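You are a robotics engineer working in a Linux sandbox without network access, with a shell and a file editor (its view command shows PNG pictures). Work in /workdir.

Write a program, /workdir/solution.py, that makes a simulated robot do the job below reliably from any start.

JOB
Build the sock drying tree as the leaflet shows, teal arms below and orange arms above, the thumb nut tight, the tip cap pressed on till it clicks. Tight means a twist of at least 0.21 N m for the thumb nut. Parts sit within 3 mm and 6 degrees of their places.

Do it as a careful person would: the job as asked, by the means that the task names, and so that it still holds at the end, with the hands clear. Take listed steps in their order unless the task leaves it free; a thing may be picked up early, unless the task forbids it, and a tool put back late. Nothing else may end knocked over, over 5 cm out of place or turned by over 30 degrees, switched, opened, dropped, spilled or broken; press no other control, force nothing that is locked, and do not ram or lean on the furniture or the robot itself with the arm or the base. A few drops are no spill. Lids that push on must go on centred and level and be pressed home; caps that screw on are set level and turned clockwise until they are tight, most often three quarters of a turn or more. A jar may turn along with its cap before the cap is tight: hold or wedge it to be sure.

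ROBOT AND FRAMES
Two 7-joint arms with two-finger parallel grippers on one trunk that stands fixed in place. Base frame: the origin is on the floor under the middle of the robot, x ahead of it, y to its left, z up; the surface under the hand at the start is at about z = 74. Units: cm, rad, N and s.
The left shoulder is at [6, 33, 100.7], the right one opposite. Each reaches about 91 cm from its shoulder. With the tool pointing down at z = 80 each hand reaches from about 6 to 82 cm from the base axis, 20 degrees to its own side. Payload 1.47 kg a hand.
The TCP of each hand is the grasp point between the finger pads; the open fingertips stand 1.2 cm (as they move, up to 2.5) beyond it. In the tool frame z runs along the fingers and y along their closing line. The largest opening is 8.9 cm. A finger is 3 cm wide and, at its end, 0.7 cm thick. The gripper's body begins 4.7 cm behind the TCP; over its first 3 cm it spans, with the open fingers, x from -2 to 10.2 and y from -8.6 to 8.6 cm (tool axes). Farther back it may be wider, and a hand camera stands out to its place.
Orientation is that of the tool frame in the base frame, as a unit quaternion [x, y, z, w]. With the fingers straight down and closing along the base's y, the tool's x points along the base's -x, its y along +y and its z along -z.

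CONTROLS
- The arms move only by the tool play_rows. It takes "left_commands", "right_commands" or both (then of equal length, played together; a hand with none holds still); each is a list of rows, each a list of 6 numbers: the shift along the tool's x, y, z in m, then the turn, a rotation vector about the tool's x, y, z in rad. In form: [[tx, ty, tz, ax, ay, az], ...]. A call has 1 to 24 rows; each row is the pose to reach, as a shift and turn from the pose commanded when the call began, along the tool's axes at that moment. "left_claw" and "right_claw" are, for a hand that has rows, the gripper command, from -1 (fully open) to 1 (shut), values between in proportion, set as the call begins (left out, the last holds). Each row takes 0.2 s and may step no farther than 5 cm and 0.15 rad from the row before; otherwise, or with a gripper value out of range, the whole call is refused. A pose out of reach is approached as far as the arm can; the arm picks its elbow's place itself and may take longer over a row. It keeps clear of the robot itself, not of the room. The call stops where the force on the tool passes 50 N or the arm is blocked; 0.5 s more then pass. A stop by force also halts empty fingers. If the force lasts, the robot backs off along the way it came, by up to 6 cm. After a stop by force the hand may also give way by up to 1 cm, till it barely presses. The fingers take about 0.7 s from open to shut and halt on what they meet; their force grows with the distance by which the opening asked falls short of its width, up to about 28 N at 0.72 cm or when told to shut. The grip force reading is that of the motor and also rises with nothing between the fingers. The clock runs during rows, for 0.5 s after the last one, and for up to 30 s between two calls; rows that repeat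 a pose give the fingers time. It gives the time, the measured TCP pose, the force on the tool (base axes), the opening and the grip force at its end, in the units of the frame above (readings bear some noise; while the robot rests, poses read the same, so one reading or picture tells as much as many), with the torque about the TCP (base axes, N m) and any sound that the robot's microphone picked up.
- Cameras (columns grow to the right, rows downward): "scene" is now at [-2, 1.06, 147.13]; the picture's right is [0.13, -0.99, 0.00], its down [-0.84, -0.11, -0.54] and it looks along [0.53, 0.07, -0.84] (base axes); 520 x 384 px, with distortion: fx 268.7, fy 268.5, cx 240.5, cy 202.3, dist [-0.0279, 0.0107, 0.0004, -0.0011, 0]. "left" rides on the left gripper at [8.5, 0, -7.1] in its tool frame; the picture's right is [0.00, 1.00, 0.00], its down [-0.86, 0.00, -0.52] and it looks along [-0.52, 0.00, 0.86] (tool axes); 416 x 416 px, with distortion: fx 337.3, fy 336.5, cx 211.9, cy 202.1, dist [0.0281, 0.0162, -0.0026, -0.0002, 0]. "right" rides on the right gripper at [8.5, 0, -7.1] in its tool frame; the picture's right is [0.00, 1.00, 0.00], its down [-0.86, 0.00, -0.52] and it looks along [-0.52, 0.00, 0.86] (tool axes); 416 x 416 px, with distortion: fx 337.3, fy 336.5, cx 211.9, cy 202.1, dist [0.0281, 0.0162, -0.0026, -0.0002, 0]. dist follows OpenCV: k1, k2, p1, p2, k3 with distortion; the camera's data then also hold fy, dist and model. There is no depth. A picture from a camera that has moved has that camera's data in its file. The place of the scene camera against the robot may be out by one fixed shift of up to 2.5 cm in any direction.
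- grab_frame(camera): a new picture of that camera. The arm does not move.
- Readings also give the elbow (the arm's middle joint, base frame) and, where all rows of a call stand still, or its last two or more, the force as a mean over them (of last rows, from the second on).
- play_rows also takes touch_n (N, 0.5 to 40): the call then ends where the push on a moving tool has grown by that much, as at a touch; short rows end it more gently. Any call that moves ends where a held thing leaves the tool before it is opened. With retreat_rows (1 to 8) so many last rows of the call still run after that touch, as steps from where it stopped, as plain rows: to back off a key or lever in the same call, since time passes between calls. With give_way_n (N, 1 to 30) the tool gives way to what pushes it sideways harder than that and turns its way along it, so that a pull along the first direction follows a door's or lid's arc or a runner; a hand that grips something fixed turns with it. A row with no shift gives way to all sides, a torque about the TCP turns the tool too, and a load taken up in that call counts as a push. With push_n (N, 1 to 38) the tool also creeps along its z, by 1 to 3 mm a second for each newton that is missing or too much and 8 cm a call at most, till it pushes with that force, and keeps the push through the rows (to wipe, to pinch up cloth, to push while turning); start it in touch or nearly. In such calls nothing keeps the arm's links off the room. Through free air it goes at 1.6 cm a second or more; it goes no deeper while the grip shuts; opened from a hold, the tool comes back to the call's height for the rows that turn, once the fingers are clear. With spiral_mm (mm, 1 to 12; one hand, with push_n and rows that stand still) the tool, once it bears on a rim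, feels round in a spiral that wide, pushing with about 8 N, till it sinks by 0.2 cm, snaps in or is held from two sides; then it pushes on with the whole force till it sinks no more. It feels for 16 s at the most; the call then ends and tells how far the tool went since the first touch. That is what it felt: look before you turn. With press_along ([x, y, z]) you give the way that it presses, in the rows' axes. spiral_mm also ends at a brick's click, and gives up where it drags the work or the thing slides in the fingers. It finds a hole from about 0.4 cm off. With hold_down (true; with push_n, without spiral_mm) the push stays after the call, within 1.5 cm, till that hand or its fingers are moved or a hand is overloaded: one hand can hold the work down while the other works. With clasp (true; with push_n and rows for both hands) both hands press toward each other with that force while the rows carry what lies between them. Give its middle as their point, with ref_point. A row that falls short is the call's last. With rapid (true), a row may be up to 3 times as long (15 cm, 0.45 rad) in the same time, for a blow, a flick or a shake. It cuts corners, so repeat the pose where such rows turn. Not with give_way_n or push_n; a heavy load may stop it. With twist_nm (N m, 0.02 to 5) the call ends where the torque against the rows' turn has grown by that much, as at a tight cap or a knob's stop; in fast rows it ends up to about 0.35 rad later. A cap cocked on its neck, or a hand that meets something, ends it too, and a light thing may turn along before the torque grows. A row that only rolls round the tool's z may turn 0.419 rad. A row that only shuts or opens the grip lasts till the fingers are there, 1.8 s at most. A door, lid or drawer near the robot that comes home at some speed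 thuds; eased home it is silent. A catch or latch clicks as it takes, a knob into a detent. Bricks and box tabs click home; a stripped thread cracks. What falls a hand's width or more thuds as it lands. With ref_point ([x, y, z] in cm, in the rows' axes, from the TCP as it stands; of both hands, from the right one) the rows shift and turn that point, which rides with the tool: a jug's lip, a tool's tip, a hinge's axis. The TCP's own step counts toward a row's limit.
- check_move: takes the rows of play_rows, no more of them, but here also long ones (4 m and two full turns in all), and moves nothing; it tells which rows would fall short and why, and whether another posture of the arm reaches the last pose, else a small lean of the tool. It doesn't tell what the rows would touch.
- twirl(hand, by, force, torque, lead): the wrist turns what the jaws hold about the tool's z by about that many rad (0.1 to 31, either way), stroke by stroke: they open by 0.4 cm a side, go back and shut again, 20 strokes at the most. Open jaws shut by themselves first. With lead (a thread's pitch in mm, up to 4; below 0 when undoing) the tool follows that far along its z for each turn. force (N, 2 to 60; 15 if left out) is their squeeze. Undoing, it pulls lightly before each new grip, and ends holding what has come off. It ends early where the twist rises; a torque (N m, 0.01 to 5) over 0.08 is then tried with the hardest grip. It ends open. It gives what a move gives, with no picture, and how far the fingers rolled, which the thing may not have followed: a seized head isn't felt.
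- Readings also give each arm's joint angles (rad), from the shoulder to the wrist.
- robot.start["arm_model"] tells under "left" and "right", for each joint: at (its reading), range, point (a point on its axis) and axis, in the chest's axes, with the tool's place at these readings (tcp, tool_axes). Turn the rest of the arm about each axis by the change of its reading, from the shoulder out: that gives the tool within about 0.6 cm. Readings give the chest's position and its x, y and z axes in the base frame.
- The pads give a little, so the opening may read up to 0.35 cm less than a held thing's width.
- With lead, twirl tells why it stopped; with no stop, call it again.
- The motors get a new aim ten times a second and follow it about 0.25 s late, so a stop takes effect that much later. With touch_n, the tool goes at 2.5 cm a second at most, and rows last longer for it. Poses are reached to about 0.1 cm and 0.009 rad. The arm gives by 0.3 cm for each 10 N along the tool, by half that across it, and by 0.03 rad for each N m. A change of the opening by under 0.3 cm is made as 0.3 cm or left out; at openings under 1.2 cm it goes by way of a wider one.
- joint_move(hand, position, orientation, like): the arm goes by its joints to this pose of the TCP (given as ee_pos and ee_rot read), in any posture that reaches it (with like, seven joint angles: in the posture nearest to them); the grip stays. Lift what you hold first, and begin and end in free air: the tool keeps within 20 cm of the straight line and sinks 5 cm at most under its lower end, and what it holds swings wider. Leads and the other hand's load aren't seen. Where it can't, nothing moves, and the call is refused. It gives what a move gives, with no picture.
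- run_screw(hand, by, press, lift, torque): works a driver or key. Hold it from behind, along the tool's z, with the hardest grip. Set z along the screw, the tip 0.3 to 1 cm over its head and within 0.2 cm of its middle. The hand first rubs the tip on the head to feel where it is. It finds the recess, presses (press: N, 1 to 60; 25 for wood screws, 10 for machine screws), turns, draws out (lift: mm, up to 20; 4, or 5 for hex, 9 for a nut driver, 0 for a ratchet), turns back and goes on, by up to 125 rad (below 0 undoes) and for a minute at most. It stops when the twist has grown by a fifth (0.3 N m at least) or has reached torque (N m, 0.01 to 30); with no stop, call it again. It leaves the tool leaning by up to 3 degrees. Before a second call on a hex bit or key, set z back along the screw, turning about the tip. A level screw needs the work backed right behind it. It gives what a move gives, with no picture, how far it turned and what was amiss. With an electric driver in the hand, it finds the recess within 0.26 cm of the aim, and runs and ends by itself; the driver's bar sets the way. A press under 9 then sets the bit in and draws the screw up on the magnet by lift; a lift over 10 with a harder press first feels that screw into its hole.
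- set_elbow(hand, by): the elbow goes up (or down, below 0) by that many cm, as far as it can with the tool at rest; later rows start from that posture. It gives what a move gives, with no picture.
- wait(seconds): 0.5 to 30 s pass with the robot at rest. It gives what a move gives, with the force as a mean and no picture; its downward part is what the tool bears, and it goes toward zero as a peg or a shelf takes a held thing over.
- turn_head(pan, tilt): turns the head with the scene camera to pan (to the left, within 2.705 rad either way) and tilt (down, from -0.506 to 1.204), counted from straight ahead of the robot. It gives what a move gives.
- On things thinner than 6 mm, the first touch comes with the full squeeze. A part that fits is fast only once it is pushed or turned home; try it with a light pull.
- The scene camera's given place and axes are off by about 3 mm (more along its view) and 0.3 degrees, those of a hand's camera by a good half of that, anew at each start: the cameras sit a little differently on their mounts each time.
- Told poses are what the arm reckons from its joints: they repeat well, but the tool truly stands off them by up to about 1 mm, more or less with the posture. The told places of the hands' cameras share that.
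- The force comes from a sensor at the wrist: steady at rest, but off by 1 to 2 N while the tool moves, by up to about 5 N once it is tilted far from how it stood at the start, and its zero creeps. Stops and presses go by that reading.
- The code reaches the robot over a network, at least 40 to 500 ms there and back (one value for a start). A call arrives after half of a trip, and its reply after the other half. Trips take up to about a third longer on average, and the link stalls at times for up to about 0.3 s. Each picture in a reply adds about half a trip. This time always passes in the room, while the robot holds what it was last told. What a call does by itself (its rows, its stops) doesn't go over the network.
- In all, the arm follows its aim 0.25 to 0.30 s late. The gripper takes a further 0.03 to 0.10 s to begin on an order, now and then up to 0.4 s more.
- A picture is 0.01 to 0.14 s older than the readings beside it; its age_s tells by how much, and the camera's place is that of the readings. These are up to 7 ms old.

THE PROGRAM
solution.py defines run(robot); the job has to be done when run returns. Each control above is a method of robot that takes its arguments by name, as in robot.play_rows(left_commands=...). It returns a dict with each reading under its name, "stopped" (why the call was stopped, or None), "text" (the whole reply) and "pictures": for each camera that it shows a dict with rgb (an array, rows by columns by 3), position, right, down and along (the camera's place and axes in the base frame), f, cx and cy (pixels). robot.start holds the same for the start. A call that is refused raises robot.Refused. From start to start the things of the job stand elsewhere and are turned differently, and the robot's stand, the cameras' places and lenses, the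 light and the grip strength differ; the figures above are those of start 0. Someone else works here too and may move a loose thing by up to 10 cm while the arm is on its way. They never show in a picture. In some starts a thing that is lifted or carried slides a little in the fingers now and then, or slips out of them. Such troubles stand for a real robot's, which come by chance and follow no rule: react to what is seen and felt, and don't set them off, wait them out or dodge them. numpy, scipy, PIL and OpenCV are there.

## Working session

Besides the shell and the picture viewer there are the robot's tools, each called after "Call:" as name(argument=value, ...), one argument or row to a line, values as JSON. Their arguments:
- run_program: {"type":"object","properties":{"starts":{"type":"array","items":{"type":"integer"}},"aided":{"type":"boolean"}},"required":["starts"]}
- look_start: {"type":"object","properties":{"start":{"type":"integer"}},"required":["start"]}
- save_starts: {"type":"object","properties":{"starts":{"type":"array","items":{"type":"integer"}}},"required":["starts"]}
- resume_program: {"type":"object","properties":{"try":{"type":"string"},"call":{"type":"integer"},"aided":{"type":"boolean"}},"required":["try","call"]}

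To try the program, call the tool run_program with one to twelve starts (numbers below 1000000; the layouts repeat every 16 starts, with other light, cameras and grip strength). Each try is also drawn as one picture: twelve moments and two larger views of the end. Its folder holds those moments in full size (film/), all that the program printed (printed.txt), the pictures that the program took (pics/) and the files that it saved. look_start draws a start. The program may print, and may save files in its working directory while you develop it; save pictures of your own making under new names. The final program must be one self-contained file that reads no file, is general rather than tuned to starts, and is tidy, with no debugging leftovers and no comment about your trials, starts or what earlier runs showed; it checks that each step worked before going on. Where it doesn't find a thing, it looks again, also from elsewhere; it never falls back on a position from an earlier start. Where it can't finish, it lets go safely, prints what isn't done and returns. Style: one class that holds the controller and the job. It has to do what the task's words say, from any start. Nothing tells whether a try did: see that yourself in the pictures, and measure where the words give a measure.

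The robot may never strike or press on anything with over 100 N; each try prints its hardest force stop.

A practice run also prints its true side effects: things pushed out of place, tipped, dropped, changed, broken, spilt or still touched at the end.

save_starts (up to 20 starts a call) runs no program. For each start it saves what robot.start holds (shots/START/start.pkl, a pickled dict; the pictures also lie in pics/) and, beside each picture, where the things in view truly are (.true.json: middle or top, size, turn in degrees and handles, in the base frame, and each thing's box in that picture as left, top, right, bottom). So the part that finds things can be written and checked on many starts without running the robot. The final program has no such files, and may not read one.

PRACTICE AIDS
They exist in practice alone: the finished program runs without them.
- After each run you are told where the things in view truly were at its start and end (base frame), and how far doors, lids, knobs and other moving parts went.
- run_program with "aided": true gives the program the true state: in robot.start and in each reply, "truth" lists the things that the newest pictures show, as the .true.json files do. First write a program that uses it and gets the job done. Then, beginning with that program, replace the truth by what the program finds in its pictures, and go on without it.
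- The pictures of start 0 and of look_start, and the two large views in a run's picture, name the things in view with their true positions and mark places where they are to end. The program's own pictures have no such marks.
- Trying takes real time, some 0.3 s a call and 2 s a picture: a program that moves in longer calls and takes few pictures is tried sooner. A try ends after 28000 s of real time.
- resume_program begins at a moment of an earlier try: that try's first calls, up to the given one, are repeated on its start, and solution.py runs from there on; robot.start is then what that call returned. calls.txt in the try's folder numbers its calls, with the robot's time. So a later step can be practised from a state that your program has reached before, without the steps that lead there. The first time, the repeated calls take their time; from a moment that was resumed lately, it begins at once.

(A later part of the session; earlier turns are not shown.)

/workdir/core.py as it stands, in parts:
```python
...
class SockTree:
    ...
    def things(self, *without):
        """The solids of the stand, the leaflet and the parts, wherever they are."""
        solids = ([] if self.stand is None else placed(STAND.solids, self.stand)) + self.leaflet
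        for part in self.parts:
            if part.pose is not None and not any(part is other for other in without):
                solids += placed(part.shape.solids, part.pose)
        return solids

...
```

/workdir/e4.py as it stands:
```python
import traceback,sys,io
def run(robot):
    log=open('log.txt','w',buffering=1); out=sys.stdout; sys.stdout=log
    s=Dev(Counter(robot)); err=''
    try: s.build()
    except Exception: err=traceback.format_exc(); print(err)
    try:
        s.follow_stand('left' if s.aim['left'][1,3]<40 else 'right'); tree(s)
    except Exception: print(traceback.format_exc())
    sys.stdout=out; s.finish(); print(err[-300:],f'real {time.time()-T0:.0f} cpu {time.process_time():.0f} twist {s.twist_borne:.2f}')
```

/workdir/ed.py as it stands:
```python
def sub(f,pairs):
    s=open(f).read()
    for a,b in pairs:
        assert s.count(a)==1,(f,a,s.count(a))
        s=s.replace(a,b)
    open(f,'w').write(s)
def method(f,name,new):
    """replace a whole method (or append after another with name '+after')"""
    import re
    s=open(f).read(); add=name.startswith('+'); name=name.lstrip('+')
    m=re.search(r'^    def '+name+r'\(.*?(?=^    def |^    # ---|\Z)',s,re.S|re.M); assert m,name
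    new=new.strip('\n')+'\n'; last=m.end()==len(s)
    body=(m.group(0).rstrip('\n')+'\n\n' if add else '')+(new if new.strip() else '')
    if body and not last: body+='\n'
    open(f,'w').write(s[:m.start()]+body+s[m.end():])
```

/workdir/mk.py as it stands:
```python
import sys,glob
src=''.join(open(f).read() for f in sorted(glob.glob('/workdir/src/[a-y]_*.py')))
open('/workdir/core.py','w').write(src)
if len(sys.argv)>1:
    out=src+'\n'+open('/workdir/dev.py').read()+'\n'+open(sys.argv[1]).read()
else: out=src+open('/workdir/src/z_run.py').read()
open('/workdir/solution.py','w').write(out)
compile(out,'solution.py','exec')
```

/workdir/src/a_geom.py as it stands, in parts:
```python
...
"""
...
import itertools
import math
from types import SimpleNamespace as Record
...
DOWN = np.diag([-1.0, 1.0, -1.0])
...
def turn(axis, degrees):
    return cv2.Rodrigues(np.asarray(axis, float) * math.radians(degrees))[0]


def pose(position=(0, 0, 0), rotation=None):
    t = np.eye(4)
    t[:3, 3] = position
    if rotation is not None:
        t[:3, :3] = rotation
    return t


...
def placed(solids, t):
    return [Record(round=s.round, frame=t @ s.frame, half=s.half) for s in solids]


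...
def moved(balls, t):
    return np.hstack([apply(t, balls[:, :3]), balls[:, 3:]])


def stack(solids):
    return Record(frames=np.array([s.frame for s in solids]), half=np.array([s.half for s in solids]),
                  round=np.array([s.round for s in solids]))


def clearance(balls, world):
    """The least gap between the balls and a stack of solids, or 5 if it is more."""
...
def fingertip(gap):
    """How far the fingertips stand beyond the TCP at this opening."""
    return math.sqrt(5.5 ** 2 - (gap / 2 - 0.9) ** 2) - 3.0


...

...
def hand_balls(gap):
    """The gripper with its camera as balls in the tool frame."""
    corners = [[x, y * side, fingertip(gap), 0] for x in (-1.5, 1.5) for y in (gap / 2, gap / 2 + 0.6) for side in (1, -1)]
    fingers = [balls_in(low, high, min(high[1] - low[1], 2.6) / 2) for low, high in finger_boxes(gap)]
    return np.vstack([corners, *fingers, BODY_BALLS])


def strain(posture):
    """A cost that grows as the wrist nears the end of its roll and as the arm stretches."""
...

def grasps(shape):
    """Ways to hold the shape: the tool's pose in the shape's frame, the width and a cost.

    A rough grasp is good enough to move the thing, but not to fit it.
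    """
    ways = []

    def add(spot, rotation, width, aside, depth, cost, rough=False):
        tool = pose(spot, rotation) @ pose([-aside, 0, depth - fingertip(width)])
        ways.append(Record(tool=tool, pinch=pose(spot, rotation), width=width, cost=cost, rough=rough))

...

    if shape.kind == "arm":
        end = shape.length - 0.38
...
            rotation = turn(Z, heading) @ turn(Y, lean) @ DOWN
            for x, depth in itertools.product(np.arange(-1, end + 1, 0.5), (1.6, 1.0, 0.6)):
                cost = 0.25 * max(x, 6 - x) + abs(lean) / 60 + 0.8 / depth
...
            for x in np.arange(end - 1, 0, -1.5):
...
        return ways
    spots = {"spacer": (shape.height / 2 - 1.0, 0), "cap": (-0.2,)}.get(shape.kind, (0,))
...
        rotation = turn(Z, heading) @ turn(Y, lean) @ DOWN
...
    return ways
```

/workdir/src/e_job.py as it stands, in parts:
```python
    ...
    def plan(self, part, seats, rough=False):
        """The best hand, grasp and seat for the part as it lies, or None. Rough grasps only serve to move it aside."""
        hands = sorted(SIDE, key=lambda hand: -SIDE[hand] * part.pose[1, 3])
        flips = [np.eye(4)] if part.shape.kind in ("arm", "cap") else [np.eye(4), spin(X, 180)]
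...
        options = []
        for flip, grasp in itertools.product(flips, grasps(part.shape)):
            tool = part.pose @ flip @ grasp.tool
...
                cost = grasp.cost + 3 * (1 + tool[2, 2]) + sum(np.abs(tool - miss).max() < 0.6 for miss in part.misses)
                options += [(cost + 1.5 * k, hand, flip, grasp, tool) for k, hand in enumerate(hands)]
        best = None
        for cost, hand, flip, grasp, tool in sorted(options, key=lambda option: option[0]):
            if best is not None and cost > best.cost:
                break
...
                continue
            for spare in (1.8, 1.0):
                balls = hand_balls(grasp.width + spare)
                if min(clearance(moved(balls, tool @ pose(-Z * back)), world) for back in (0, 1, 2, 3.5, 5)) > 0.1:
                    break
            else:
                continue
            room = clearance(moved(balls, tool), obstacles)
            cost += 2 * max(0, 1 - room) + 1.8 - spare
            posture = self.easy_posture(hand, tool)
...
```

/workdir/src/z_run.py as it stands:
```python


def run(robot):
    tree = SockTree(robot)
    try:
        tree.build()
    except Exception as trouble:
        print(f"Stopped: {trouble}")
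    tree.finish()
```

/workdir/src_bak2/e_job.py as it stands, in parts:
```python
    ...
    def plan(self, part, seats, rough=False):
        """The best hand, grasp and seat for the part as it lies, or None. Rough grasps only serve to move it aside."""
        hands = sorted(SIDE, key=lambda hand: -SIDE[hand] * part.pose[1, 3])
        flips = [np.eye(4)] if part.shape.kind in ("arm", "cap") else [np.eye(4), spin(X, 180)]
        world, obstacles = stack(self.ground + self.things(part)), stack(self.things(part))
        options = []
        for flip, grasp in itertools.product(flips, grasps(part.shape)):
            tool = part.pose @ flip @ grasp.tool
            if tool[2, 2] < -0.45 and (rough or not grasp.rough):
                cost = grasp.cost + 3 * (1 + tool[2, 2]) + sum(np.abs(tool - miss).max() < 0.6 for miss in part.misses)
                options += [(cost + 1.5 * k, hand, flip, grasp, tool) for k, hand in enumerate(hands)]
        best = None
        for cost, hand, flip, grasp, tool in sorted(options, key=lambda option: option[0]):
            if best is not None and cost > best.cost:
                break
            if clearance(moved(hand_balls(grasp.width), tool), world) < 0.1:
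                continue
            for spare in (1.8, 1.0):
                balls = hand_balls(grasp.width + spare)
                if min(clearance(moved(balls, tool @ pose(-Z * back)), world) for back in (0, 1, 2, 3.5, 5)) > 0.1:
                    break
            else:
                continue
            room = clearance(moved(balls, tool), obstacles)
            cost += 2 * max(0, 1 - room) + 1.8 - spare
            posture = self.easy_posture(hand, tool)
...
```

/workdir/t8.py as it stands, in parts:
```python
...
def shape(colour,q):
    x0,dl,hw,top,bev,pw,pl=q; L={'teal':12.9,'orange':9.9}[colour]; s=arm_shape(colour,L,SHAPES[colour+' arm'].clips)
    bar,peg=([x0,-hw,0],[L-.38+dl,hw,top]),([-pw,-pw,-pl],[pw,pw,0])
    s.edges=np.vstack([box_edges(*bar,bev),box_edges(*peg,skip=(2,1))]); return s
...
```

```bash
cd /workdir && python3 - <<'E'
s=open('src/a_geom.py').read()
i=s.index('def grasps(shape):')
s=s[:i]+'''def grasps(shape):
    """Ways to hold the shape: the tool's pose in the shape's frame, the width and a cost.

    A rough grasp is good enough to move the thing, but not to fit it.
    """
    ways = []

    def add(spot, rotation, width, aside, depth, cost, rough=False):
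        tool = pose(spot, rotation) @ pose([-aside, 0, depth - fingertip(width)])
        ways.append(Record(tool=tool, pinch=pose(spot, rotation), width=width, cost=cost, rough=rough))

    def add_rough(spot, rotation, lean, width, cost):
        """For things that lie flat: the fingers' lowest corners reach just below the spot."""
        sine, cosine = math.sin(math.radians(lean)), math.cos(math.radians(lean))
        for drop in (0.7, 0.38, 0.18):
            for aside in [drop * sine - 1.5 * np.sign(lean)] if lean else [0, 1, -1]:
                add(spot, rotation, width, aside, drop * cosine, cost + abs(lean) / 60 + 0.3 * abs(aside) + 0.3 / drop, rough=True)

    if shape.kind == "arm":
        end = shape.length - 0.38
        for heading, lean in itertools.product((0, 180), range(-75, 76, 15)):
            rotation = turn(Z, heading) @ turn(Y, lean) @ DOWN
            for x, depth in itertools.product(np.arange(-1, end + 1, 0.5), (1.6, 1.0, 0.6)):
                cost = 0.25 * max(x, 6 - x) + abs(lean) / 60 + 0.8 / depth
                add([x, 0, 0.4], rotation, 1.0, 0, depth, cost, rough=not 3 <= x < end - 1 or abs(lean) > 45)
            for x in np.arange(end - 1, 0, -1.5):
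                add_rough([x, 0, 0.3], turn(X, 180) @ rotation, lean, 1.0, 0.25 * (end - x))
            for side in (turn(X, 90), turn(X, -90)):
                add_rough([0, 0, -0.3], side @ rotation, lean, 2.2, 2.5)
                add_rough([end - 0.5, 0, 0.4], side @ rotation, lean, 0.8, 3.0)
                for x in shape.clips:
                    add_rough([x, 0, -0.95], side @ rotation, lean, 3.5, 0.25 * (end - x))
                    add_rough([x, 0, -1.6], side @ turn(Z, 90) @ rotation, lean, 1.1, 4 + 0.25 * (end - x))
        return ways
    spots = {"spacer": (shape.height / 2 - 1.0, 0), "cap": (-0.2,)}.get(shape.kind, (0,))
    for (k, z), heading, lean in itertools.product(enumerate(spots), range(0, 360, 15), range(-90, 91, 15)):
        rotation = turn(Z, heading) @ turn(Y, lean) @ DOWN
        for depth, aside in itertools.product((1.2, 0.9, 0.6, 0.4, 0.18), (0, -0.8 * np.sign(lean)) if 0 < abs(lean) < 90 else (0,)):
            add(Z * z, rotation, shape.width, aside, depth, abs(lean) / 30 + 0.6 / depth + 0.3 * k + 0.3 * abs(aside))
        if 0 < abs(lean) < 90:
            add_rough(Z * z, rotation, lean, shape.width, 3)
    return ways
'''
open('src/a_geom.py','w').write(s)
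from ed import *
sub('src/e_job.py',[('''            if tool[2, 2] < -0.45 and (rough or not grasp.rough):
''','''            if tool[2, 2] < -0.2 and (rough or not grasp.rough):
'''),
('''        world, obstacles = stack(self.ground + self.room + self.things(part)), stack(self.things(part))
''','''        world, obstacles = stack(self.ground + self.room + self.things(part)), stack(self.things(part))
        body = stack(placed(part.shape.solids[:1], part.pose))
'''),
('''            if clearance(moved(hand_balls(grasp.width), tool), world) < 0.1:
                continue
''','''            if clearance(moved(hand_balls(grasp.width), tool), world) < 0.1 or clearance(moved(hand_balls(grasp.width + 0.6), tool), body) < 0.1:
                continue
''')])
sub('src/a_geom.py',[('''def hand_balls(gap):
    """The gripper with its camera as balls in the tool frame."""
''','''def hand_balls(gap):
    """The gripper with its camera as balls in the tool frame."""
    return rounded_hand_balls(round(gap, 1))


@functools.lru_cache(maxsize=None)
def rounded_hand_balls(gap):
''')])
s=open('src/a_geom.py').read()
s=s.replace('''def hand_balls(gap):
    """The gripper with its camera as balls in the tool frame."""
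    return rounded_hand_balls(round(gap, 1))


@functools.lru_cache(maxsize=None)
def rounded_hand_balls(gap):
''','''@functools.lru_cache(maxsize=64)
def hand_balls(gap):
    """The gripper with its camera as balls in the tool frame."""
''').replace('import itertools\n','import functools\nimport itertools\n')
open('src/a_geom.py','w').write(s)
E
python3 mk.py e4.py; (timeout 560 python3 t12.py "[3,5,5,10,12,12]" 1 26 > o1.txt 2>&1 &) ; timeout 560 python3 t12.py "[6,7,8,13,14,14,15,15]" 2 34 > o2.txt 2>&1; sleep 25; cat o1.txt | grep -v "cost [0-4]\." | cut -c1-150; grep -v direct o2.txt
```

```text
5 teal arm roll -90 at [-0.5  6.5] 2.2 head -7 rough right cost 6.6 w 2.2 x 0.0 lean 0 | meet [-1.34 26.75 13.71] grasp [ 3.73 -0.    1.26] 5s
5 teal arm roll -90 at [5.4 3. ] 2.2 head 170 rough left cost 7.8 w 0.8 x 11.9 lean 45 | meet [  1.99 -23.71  13.71] grasp [ 3.23 -0.    1.26] 7s
3 teal arm roll -90 at [ 5.1 -1.2] 2.2 head 45 rough right cost 6.1 w 2.2 x 0.0 lean 30 | meet [-9.34 19.75 13.71] grasp [5.   0.   1.29] 5s
12 orange arm roll -90 at [ -5.5 -14.8] 0 head 111 rough left cost 9.1 w 1.1 x 7.6 lean 30 | meet [  6.25 -27.89  13.59] grasp [2.06 0.   2.03] 4s
3 teal arm roll -90 at [ 6.4 -0.5] 2.2 head 137 rough right cost 7.4 w 3.5 x 10.6 lean 60 | meet [ -9.99 -24.29  13.71] grasp [ 4.23 -0.    1.26] 6s
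12 orange arm roll -90 at [ 5.5 -3.7] 2.2 head 94 rough right cost 5.5 w 3.5 x 7.6 lean 45 | no meeting 3s
5 teal arm roll -90 at [-8.2  8.5] 0 head 46 rough right cost 5.2 w 2.2 x 0.0 lean 0 | meet [ -1.05 -27.25  13.71] grasp [ 3.23 -0.    1.26] 5s
12 orange arm roll 90 at [-5.8  3.5] 2.2 head 8 rough right cost 10.5 w 1.1 x 4.0 lean 45 | no meeting 3s
10 orange arm roll 90 at [-2.4  2.1] 1.0 head 90 NONE 2s
12 orange arm roll -90 at [ 1.2 -6.6] 2.2 head 109 rough right cost 5.2 w 2.2 x 0.0 lean 45 | meet [  2.   -28.04  13.71] grasp [4.5  0.   1.29] 5s
13 lock disc roll 0 at [  7.4 -13.6] 0 head -111 rough right cost 5.3 w 5.6 x 0.0 lean 15 7s
15 tip cap roll 90 at [11.6  9.9] 0 head -60 rough left cost 6.3 w 2.0 x -0.0 lean 15 5s
15 tip cap roll 90 at [-2.6 -6.5] 1.0 head 107 NONE 5s
14 thumb nut roll 0 at [ 4.5 -0.9] 1.0 head -129 rough right cost 11.1 w 3.0 x 0.0 lean 60 13s
14 thumb nut roll 0 at [-5.3 -0.6] 1.0 head -31 NONE 12s
14 thumb nut roll 0 at [ 1.8 -5.7] 1.0 head -10 NONE 12s
6 lock disc roll 0 at [ 1.4 11.5] 0 head 61 rough left cost 10.1 w 5.6 x 0.0 lean 60 8s
15 tip cap roll 90 at [-10.7   4. ] 0 head 124 NONE 4s
6 lock disc roll 0 at [-15.9  -4.5] 0 head 163 rough right cost 5.4 w 5.6 x 0.0 lean 15 5s
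13 lock disc roll 0 at [ 1.9 -4.5] 1.0 head 124 NONE 12s
```

```bash
cd /workdir && ls && wc -l src/*.py dev.py e4.py mk.py && cat mk.py && cat e4.py && cat dev.py
```

```text
ba.py
core.py
crop.py
data.py
dev.py
e1.py
e2.py
e3.py
e4.py
ed.py
geo.py
lib0.py
m2.py
m3.py
meas.py
mk.py
mont.py
o1.txt
o2.txt
pics
proto_base.py
runs
shots
solution.py
src
src_bak1
src_bak2
start0
t1.py
t10.py
t11.py
t12.py
t2.py
t3.py
t4.py
t5.py
t6.py
t7.py
t8.py
t9.py
v
vis.py
  354 src/a_geom.py
  344 src/b_vision.py
  271 src/c_motion.py
  136 src/d_setup.py
  303 src/e_job.py
  263 src/f_build.py
    9 src/z_run.py
   68 dev.py
   10 e4.py
    8 mk.py
 1766 total
import sys,glob
src=''.join(open(f).read() for f in sorted(glob.glob('/workdir/src/[a-y]_*.py')))
open('/workdir/core.py','w').write(src)
if len(sys.argv)>1:
    out=src+'\n'+open('/workdir/dev.py').read()+'\n'+open(sys.argv[1]).read()
else: out=src+open('/workdir/src/z_run.py').read()
open('/workdir/solution.py','w').write(out)
compile(out,'solution.py','exec')
import traceback,sys,io
def run(robot):
    log=open('log.txt','w',buffering=1); out=sys.stdout; sys.stdout=log
    s=Dev(Counter(robot)); err=''
    try: s.build()
    except Exception: err=traceback.format_exc(); print(err)
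    try:
        s.follow_stand('left' if s.aim['left'][1,3]<40 else 'right'); tree(s)
    except Exception: print(traceback.format_exc())
    sys.stdout=out; s.finish(); print(err[-300:],f'real {time.time()-T0:.0f} cpu {time.process_time():.0f} twist {s.twist_borne:.2f}')
import pickle,time
np.set_printoptions(suppress=True,precision=2,linewidth=220)
T0=time.time()
class Dev(SockTree):
    n=0; truth=[]; SAVE=True
    def look(s,camera,tag=''):
        g=s.robot.grab_frame; box={}
        class R:
            def grab_frame(_,camera): box['r']=g(camera=camera); return box['r']
        rb=s.robot; s.robot=R()
        try: v=SockTree.look(s,camera)
        finally: s.robot=rb
        s.truth=box['r'].get('truth') or []
        if s.SAVE:
            p=dict(box['r']['pictures'][camera]); p.update(fitted=len(s.fitted()),held=s.held.get(camera) and (s.held[camera].name,s.held[camera].grip),stand=s.stand,truth=s.truth,hand=v.hand,white=s.white.get(camera),frame=v.frame,fingers=v.fingers,tool=getattr(v,'tool',None),t=s.reply['t'])
            pickle.dump(p,open(f'{s.n:03d}_{camera}{tag}.pkl','wb'))
        v.n=s.n; s.n+=1
        return v
    def rep(s,h,tag):
        l=s.reply; print(tag,l['t'],l[h+'_ee_pos'],'F',l[h+'_contact_force'],'T',l[h+'_wrist_torque'],'gap',l[h+'_finger_gap'],l[h+'_finger_force'],(l['stopped'] or '')[:110],[x for x in l['text'].split('\n') if not x.startswith(('left_','right_','chest','head','t:','left joints','right joints','stopped'))])
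    def note(s,tag,**k):
        def f(n,v):
            if n in('step','change','error'): v=np.array(v)*[1,1,1,57.3,57.3,57.3]
            if isinstance(v,str): return v[20:90] if len(v)>30 else v
            if isinstance(v,(tuple,list,np.ndarray)): return '['+' '.join(f'{float(x):.2f}'.rstrip('0').rstrip('.') for x in v)+']'
            return f'{v:.2f}' if isinstance(v,float) else str(v)
        print(f' {time.time()-T0:.0f}/{time.process_time():.0f}',tag,' '.join(f'{n}={f(n,v)}' for n,v in k.items()))
    def send(s,hand,steps,gap=None,**o):
        ok=SockTree.send(s,hand,steps,gap,**o)
        if not ok and not {'touch_n','push_n','twist_nm'}&set(o): print('   PLAY failed',hand,s.robot.k,(s.reply['stopped'] or 'short')[:150],s.tool(hand)[:3,3],'gap',s.gap(hand))
        for x in s.reply['text'].split('\n'):
            if x.startswith('heard'): print('  ',x,s.robot.k)
        return ok
    def travel(s,hand,goal):
        t=time.process_time(); ok=SockTree.travel(s,hand,goal)
        if time.process_time()-t>3: print('   slow travel',ok,round(time.process_time()-t),goal[:3,3])
        return ok
    def add(s,name):
        p=SockTree.add(s,name); show(s,p); print(f'== {len(s.fitted())} t={s.reply["t"]} calls={s.robot.k}')
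        try: save(s,str(len(s.fitted())))
        except Exception as e: print(e)
        return p
    def tr(s,name):
        for t in s.truth:
            if name in t['name']: print('   truth',t['name'],t['centre'],t['yaw'],t['tilt'])
class Counter:
    def __init__(s,r): s.r=r; s.k=0; s.start=r.start; s.Refused=r.Refused
    def __getattr__(s,name):
        f=getattr(s.r,name)
        def g(**kw):
            s.k+=1; return f(**kw)
        return g
def save(s,tag):
    d={k:v for k,v in s.__dict__.items() if k!='robot'}; d['reply']={k:v for k,v in s.reply.items() if k!='pictures'}
    pickle.dump((s.robot.k,d),open(f'state_{tag}.pk','wb'))
def restore(robot,f):
    s=Dev.__new__(Dev); k,d=pickle.load(open(f,'rb')); s.__dict__.update(d); s.robot=Counter(robot); s.robot.k=k
    for p in s.parts: p.shape=SHAPES[p.name]
    return s
def dstep(a,b): return step_between(a,b)*[1,1,1,57.3,57.3,57.3]
def show(s,p):
    sh=p.shape; c=apply(p.pose,[sh.length/2-.31,0,-.94]) if sh.kind=='arm' else p.pose[:3,3]
    T=[t for t in s.truth if all(w in t['name'] for w in p.name.split())]
    t=min(T,key=lambda t:np.linalg.norm(c-t['centre'])) if T else None
    print('   ',p.name,c,'yaw %.1f tilt %.1f'%(math.degrees(math.atan2(p.pose[1,0],p.pose[0,0])),math.degrees(math.acos(min(1,abs(p.pose[2,2]))))),'| truth',t and (t['centre'],t['yaw'],t['tilt']))
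def tree(s):
    for t in s.truth:
        if abs(t['centre'][0]-s.stand[0,3])<12 and abs(t['centre'][1]-s.stand[1,3])<12 and t['centre'][2]>80: print('  ',t['name'],np.array(t['centre'])-s.stand[:3,3]*[1,1,0],t['yaw'],t['tilt'])
```

```bash
cd /workdir && cat src/a_geom.py
```

```text
"""Builds the sock drying tree with two arms.

Lengths are in cm and poses are 4 x 4 matrices in the base frame. The parts are
found by their colours, measured by fitting their edges in the hand cameras'
pictures, and carried along paths that are checked against a model of the table.
"""
import functools
import itertools
import math
from types import SimpleNamespace as Record

import cv2
import numpy as np
from scipy.spatial.transform import Rotation

X, Y, Z = np.eye(3)
DOWN = np.diag([-1.0, 1.0, -1.0])
SIDE = {"left": 1, "right": -1}
OTHER = {"left": "right", "right": "left"}
TABLE_TOP, BOARD_TOP = 74.0, 75.2
WIDEST = 8.89


# ---------------------------------------------------------------- geometry

def unit(v):
    v = np.asarray(v, float)
    return v / (np.linalg.norm(v, axis=-1, keepdims=True) + 1e-12)


def turn(axis, degrees):
    return cv2.Rodrigues(np.asarray(axis, float) * math.radians(degrees))[0]


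def pose(position=(0, 0, 0), rotation=None):
    t = np.eye(4)
    t[:3, 3] = position
    if rotation is not None:
        t[:3, :3] = rotation
    return t


def spin(axis, degrees):
    return pose(rotation=turn(axis, degrees))


def inverse(t):
    return pose(-t[:3, :3].T @ t[:3, 3], t[:3, :3].T)


def apply(t, points):
    return np.asarray(points) @ t[:3, :3].T + t[:3, 3]


def step_pose(step):
    """The pose that a shift and a rotation vector stand for."""
    return pose(step[:3], cv2.Rodrigues(np.asarray(step[3:], float))[0])


def step_between(a, b):
    """The shift and rotation vector that lead from pose a to pose b, in a's axes."""
    d = inverse(a) @ b
    return np.concatenate([d[:3, 3], Rotation.from_matrix(d[:3, :3]).as_rotvec()])


def apart(a, b):
    """The distance and the angle in degrees between two poses."""
    step = step_between(a, b)
    return np.linalg.norm(step[:3]), math.degrees(np.linalg.norm(step[3:]))


def straight(a, b, pace):
    """Poses on the straight way from a to b, at most pace apart."""
    step = step_between(a, b)
    count = max(1, math.ceil(max(np.linalg.norm(step[:3]) / pace, np.linalg.norm(step[3:]) / 0.13)))
    return [a @ step_pose(step * k / count) for k in range(1, count + 1)]


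def block(low, high):
    return Record(round=False, frame=pose(np.add(low, high) / 2), half=np.subtract(high, low) / 2)


def drum(radius, bottom, top):
    return Record(round=True, frame=pose(Z * (bottom + top) / 2), half=np.array([radius, radius, (top - bottom) / 2]))


def placed(solids, t):
    return [Record(round=s.round, frame=t @ s.frame, half=s.half) for s in solids]


def balls_in(low, high, radius):
    """Balls (x, y, z, radius) that fill a box."""
    spans = [np.linspace(a + radius, b - radius, 1 + math.ceil(max(0, b - a - 2 * radius - 1e-6) / (1.3 * radius)))
             for a, b in zip(low, high)]
    return np.array([[*centre, radius] for centre in itertools.product(*spans)])


def moved(balls, t):
    return np.hstack([apply(t, balls[:, :3]), balls[:, 3:]])


def stack(solids):
    return Record(frames=np.array([s.frame for s in solids]), half=np.array([s.half for s in solids]),
                  round=np.array([s.round for s in solids]))


def clearance(balls, world):
    """The least gap between the balls and a stack of solids, or 5 if it is more."""
    centres, reach = world.frames[:, :3, 3], np.einsum("mij,mj->mi", np.abs(world.frames[:, :3, :3]), world.half) + 5
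    low, high = (balls[:, :3] - balls[:, 3:]).min(0), (balls[:, :3] + balls[:, 3:]).max(0)
    near = ((centres + reach > low) & (centres - reach < high)).all(1)
    q = np.abs((balls[:, :3] - centres[near, None]) @ world.frames[near, :3, :3])
    drums = world.round[near]
    q[drums, :, 0] = np.hypot(q[drums, :, 0], q[drums, :, 1])
    q[drums, :, 1] = 0
    q -= world.half[near, None]
    gaps = np.linalg.norm(np.maximum(q, 0), axis=2) + np.minimum(q.max(2), 0) - balls[:, 3]
    return gaps.min(initial=5.0)


def hidden(points, eye, solids):
    """Tells for each point whether a solid stands between it and the eye."""
    out = np.zeros(len(points), bool)
    for s in solids:
        back = inverse(s.frame)
        p = apply(back, points)
        d = apply(back, eye) - p + 1e-9
        first, second = (-s.half - p) / d, (s.half - p) / d
        near, far = np.minimum(first, second), np.maximum(first, second)
        if s.round:
            a, b = (d[:, :2] ** 2).sum(1), (p[:, :2] * d[:, :2]).sum(1)
            root = np.sqrt(np.maximum(b * b - a * ((p[:, :2] ** 2).sum(1) - s.half[0] ** 2), 0))
            near[:, :2], far[:, :2] = ((-b - root) / a)[:, None], ((-b + root) / a)[:, None]
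        out |= np.maximum(near.max(1), 0) < np.minimum(far.min(1), 1) - 1e-4
    return out


# ------------------------------------------------------------------ shapes
# An edge is a row of: point, tangent, the normals of its two faces, bevel.
# A profile is a row of: radius, height and the normal's two parts, on a turned surface.

def segment(p, q, a, b, bevel=0.0):
    p, q = np.asarray(p, float), np.asarray(q, float)
    count = max(8 if bevel else 4, round(np.linalg.norm(q - p) / 0.3))
    s = (np.arange(count)[:, None] + 0.9) / (count + 0.8)
    return np.hstack([p + s * (q - p), np.tile([*unit(q - p), *a, *b, bevel], (count, 1))])


def ring(radius, z, up, side=1):
    count = max(24, round(radius * 18))
    out = np.array([[math.cos(a), math.sin(a), 0] for a in np.arange(count) * 2 * math.pi / count])
    return np.hstack([out * radius + Z * z, np.cross(Z, out), np.tile(Z * up, (count, 1)), out * side, np.zeros((count, 1))])


def box_edges(low, high, bevel=0.0, skip=None):
    """The edges of a box, without those of the face skip = (axis, sign)."""
    ends = {-1: np.add(low, bevel), 1: np.subtract(high, bevel)}
    rows = []
    for (i, j, k), sj, sk in itertools.product(((0, 1, 2), (1, 0, 2), (2, 0, 1)), (-1, 1), (-1, 1)):
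        if skip not in ((j, sj), (k, sk)):
            p = ends[-1].copy()
            p[j], p[k] = ends[sj][j], ends[sk][k]
            q = p.copy()
            q[i] = ends[1][i]
            rows.append(segment(p, q, np.eye(3)[k] * sk, np.eye(3)[j] * sj, bevel))
    return np.vstack(rows)


def square_rim(centre, width, degrees, up):
    rows = []
    for k in range(4):
        out, along = turn(Z, degrees + 90 * k)[:, :2].T * width / 2
        rows.append(segment(centre + out - along, centre + out + along, Z * up, -unit(out)))
    return np.vstack(rows)


def wall(radius, bottom, top):
    return np.array([[radius, z, 1, 0] for z in np.linspace(bottom, top, 4 + round((top - bottom) * 3))[1:-1]])


def turned_shape(kind, colour, radius, height, edges, profile=None):
    h = height / 2
    r = min(radius, h, 0.7)
    balls = balls_in([-radius, -radius, -h], [radius, radius, h], r)
    balls[:, :2] *= np.minimum(1, (radius - r) / (np.hypot(balls[:, 0], balls[:, 1]) + 1e-9))[:, None]
    return Record(kind=kind, colour=colour, width=2 * radius, height=height, edges=np.vstack(edges), balls=balls,
                  profile=wall(radius, -h, h) if profile is None else profile, solids=[drum(radius, -h, h)])


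def tube_shape(kind, colour, radius, bore, height):
    edges = [ring(r, up * height / 2, up, side) for r, side in ((radius, 1), (bore, -1)) for up in (1, -1)]
    return turned_shape(kind, colour, radius, height, edges)


def hub_shape(colour, socket_turn):
    edges = []
    for up in (1, -1):
        edges += [ring(2.9, up * 0.8, up), square_rim(Z * up * 0.8, 1.27, 0, up)]
        edges += [square_rim(turn(Z, socket_turn + 90 * k) @ [2.0, 0, up * 0.8], 0.85, socket_turn, up) for k in range(4)]
    shape = turned_shape("hub", colour, 2.9, 1.6, edges)
    shape.sockets = [spin(Z, socket_turn + 90 * k) @ pose([2.0, 0, 0.8]) for k in range(4)]
    return shape


def cap_shape():
    dome = [[math.cos(a), 0.05 + math.sin(a), math.cos(a), math.sin(a)] for a in np.radians(np.arange(4, 90, 6))]
    return turned_shape("cap", "yellow", 1.0, 2.1, [ring(1.0, -1.05, -1)], np.vstack([wall(1.0, -1.05, 0.05), dome]))


def arm_shape(colour, length, clips):
    """An arm: the origin is where the peg meets the bar, x runs along the bar and z is up."""
    bar, peg = ([-0.38, -0.5, 0], [length - 0.38, 0.5, 0.81]), ([-0.38, -0.38, -1.4], [0.38, 0.38, 0])
    prongs = [([x - 0.55, -0.3, -2.7], [x + 0.55, 0.3, 0]) for x in clips]
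    return Record(kind="arm", colour=colour, width=1.0, length=length, clips=clips, profile=np.zeros((0, 4)),
                  edges=np.vstack([box_edges(*bar, 0.1), box_edges(*peg, skip=(2, 1))]),
                  solids=[block(np.add(bar[0], 0.04), np.subtract(bar[1], 0.04))] + [block(*b) for b in [peg] + prongs],
                  balls=np.vstack([balls_in(*bar, 0.4), balls_in(*peg, 0.38)] + [balls_in(*b, 0.3) for b in prongs]))


def stand_shape():
    """The foot with its pole: the origin is on the board, under the pole."""
    pole = [-0.59, -0.59, 2.95], [0.59, 0.59, SHOULDER]
    rim = [s for a in range(0, 360, 18) for s in placed([block([8.0, -1.33, 0], [8.4, 1.33, 2.2])], spin(Z, a))]
    return Record(kind="stand", profile=wall(0.38, SHOULDER, POLE_TOP - 0.3),
                  edges=np.vstack([ring(8.42, 2.25, 1), ring(8.03, 2.25, 1, -1), box_edges(*pole, skip=(2, -1)), ring(0.29, POLE_TOP, 1)]),
                  solids=[drum(8.4, 0, TRAY_FLOOR), *rim, drum(1.77, 0, 2.95), block(*pole), drum(0.3, SHOULDER, POLE_TOP - 0.05)])


def leaflet_shape():
    """The leaflet on its easel: the origin is the middle of its lower edge."""
    lean = spin(Y, 30)
    corners, front = apply(lean, [[0, -21, 0], [0, 21, 0], [0, 21, 30], [0, -21, 30]]), -lean[:3, 0]
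    sides = [segment(p, q, front, unit(0.05 * unit((p + q) / 2 - corners.mean(0)) - front)) for p, q in zip(corners, np.roll(corners, 1, 0))]
    return Record(edges=np.vstack(sides)[::3], profile=np.zeros((0, 4)), lean=lean,
                  solids=placed([block([0.1, -20.9, 0.1], [0.6, 20.9, 29.9])], lean) + [block([0.2, -21.5, -0.5], [14, 21.5, -0.1])])


def board_solids():
    """The table and the work board with its racks, from the middle of the foot."""
    solids = [block([-80, -120, -10], [80, 120, TABLE_TOP - BOARD_TOP]), block([-16, -39, -5], [14, 39, 0])]
    solids += [block([-14.5, y - 0.3, 0], [3, y + 0.3, 3.25]) for y in (30.85, 20.6, -20.6, -27.85)]
    for side in (1, -1):
        solids += placed([drum(0.7, 0, 1.5)], pose([9.5, side * 17, 0])) + placed([drum(1.9, 0, 0.8)], pose([9.45, side * 24.5, 0]))
    return solids


TRAY_FLOOR, SHOULDER, POLE_TOP = 1.0, 21.5, 24.35
# The walls to the right of the table and behind it, from the middle of the foot, with room to spare.
WALLS = [block([-120, -100, -75], [90, -64, 120]), block([54, -100, -75], [90, 120, 120])]
STAND, LEAFLET = stand_shape(), leaflet_shape()
SHAPES = {
    "long spacer": tube_shape("spacer", "white", 1.4, 0.9, 7.5),
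    "short spacer": tube_shape("spacer", "white", 1.4, 0.9, 5.0),
    "teal hub": hub_shape("teal", 0),
    "orange hub": hub_shape("orange", 45),
    "teal arm": arm_shape("teal", 12.75, (4.0, 7.3, 10.6)),
    "orange arm": arm_shape("orange", 9.75, (4.0, 7.6)),
    "lock disc": tube_shape("disc", "grey", 2.8, 0.9, 0.6),
    "thumb nut": tube_shape("nut", "black", 1.5, 0.425, 1.4),
    "tip cap": cap_shape(),
}
STEPS = ["long spacer", "teal hub", *["teal arm"] * 4, "lock disc", "short spacer",
         "orange hub", *["orange arm"] * 4, "lock disc", "thumb nut", "tip cap"]
LEVELS = [2.95, 10.45, *[12.1] * 4, 13.0, 13.6, 18.6, *[20.2] * 4, 21.15, 21.7, 23.45]
THREAD_LENGTH, THREAD_PITCH = 0.7, 0.125
TIGHT = 0.21

# Spots to look at, from the middle of the foot: x, y, and the heading and slant of the view.
INNER_SPOTS = [(4, 3, 130, 35), (-8, 5, 40, 30)]
OUTER_SPOTS = [(9, 14, 180, 14), (7, 35, 180, 14), (-3, 33, 135, 14), (-7, 27, 60, 14)]


# ----------------------------------------------------------------- gripper

def fingertip(gap):
    """How far the fingertips stand beyond the TCP at this opening."""
    return math.sqrt(5.5 ** 2 - (gap / 2 - 0.9) ** 2) - 3.0


def finger_boxes(gap):
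    """The lower and upper corners of the boxes that the fingers fill, in the tool frame."""
    tip, boxes = fingertip(gap), []
    for half_width, thickness, start, end in ((1.5, 0.7, 1.2, 0), (1.5, 1.5, 4.5, 1), (1.3, 2.8, 6.5, 4), (1.3, 4.2, 9.5, 5.5)):
        for a, b in ((gap / 2, gap / 2 + thickness), (-gap / 2 - thickness, -gap / 2)):
            boxes.append(([-half_width, a, tip - start], [half_width, b, tip - end]))
    return boxes


# The gripper's body and camera: boxes in the tool frame, each with the radius of its corners.
BODY = [([-2.3, -4.8, -7], [2.3, 4.8, -4.7], 1.0), ([-3.2, -5, -10], [3.2, 5, -6.2], 1.5), ([-3.9, -5, -17], [3.9, 5, -9], 2.5),
        ([-5.7, -2.5, -12], [-2, 2.5, -8.2], 1.0), ([6.8, -2, -10], [10.6, 2, -5.8], 1.0), ([3, -1.5, -13], [9.5, 1.5, -8.5], 1.5)]
BODY_BALLS = np.vstack([balls_in(*box) for box in BODY])


def hand_solids(gap):
    """The gripper with its camera and the wrist as solids in the tool frame."""
    return [block(*box[:2]) for box in finger_boxes(gap) + BODY] + [drum(6, -33, -17)]


@functools.lru_cache(maxsize=64)
def hand_balls(gap):
    """The gripper with its camera as balls in the tool frame."""
    corners = [[x, y * side, fingertip(gap), 0] for x in (-1.5, 1.5) for y in (gap / 2, gap / 2 + 0.6) for side in (1, -1)]
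    fingers = [balls_in(low, high, min(high[1] - low[1], 2.6) / 2) for low, high in finger_boxes(gap)]
    return np.vstack([corners, *fingers, BODY_BALLS])


def strain(posture):
    """A cost that grows as the wrist nears the end of its roll and as the arm stretches."""
    return 0.1 * abs(posture[6]) + 3 * max(0, abs(posture[6]) - 2.4) + 0.5 * max(0, 1.2 - posture[3])


def grasps(shape):
    """Ways to hold the shape: the tool's pose in the shape's frame, the width and a cost.

    A rough grasp is good enough to move the thing, but not to fit it.
    """
    ways = []

    def add(spot, rotation, width, aside, depth, cost, rough=False):
        tool = pose(spot, rotation) @ pose([-aside, 0, depth - fingertip(width)])
        ways.append(Record(tool=tool, pinch=pose(spot, rotation), width=width, cost=cost, rough=rough))

    def add_rough(spot, rotation, lean, width, cost):
        """For things that lie flat: the fingers' lowest corners reach just below the spot."""
        sine, cosine = math.sin(math.radians(lean)), math.cos(math.radians(lean))
        for drop in (0.7, 0.38, 0.18):
            for aside in [drop * sine - 1.5 * np.sign(lean)] if lean else [0, 1, -1]:
                add(spot, rotation, width, aside, drop * cosine, cost + abs(lean) / 60 + 0.3 * abs(aside) + 0.3 / drop, rough=True)

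    if shape.kind == "arm":
        end = shape.length - 0.38
        for heading, lean in itertools.product((0, 180), range(-75, 76, 15)):
            rotation = turn(Z, heading) @ turn(Y, lean) @ DOWN
            for x, depth in itertools.product(np.arange(-1, end + 1, 0.5), (1.6, 1.0, 0.6)):
                cost = 0.25 * max(x, 6 - x) + abs(lean) / 60 + 0.8 / depth
                add([x, 0, 0.4], rotation, 1.0, 0, depth, cost, rough=not 3 <= x < end - 1 or abs(lean) > 45)
            for x in np.arange(end - 1, 0, -1.5):
                add_rough([x, 0, 0.3], turn(X, 180) @ rotation, lean, 1.0, 0.25 * (end - x))
            for side in (turn(X, 90), turn(X, -90)):
                add_rough([0, 0, -0.3], side @ rotation, lean, 2.2, 2.5)
                add_rough([end - 0.5, 0, 0.4], side @ rotation, lean, 0.8, 3.0)
                for x in shape.clips:
                    add_rough([x, 0, -0.95], side @ rotation, lean, 3.5, 0.25 * (end - x))
                    add_rough([x, 0, -1.6], side @ turn(Z, 90) @ rotation, lean, 1.1, 4 + 0.25 * (end - x))
        return ways
    spots = {"spacer": (shape.height / 2 - 1.0, 0), "cap": (-0.2,)}.get(shape.kind, (0,))
    for (k, z), heading, lean in itertools.product(enumerate(spots), range(0, 360, 15), range(-90, 91, 15)):
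        rotation = turn(Z, heading) @ turn(Y, lean) @ DOWN
        for depth, aside in itertools.product((1.2, 0.9, 0.6, 0.4, 0.18), (0, -0.8 * np.sign(lean)) if 0 < abs(lean) < 90 else (0,)):
            add(Z * z, rotation, shape.width, aside, depth, abs(lean) / 30 + 0.6 / depth + 0.3 * k + 0.3 * abs(aside))
        if 0 < abs(lean) < 90:
            add_rough(Z * z, rotation, lean, shape.width, 3)
    return ways
```

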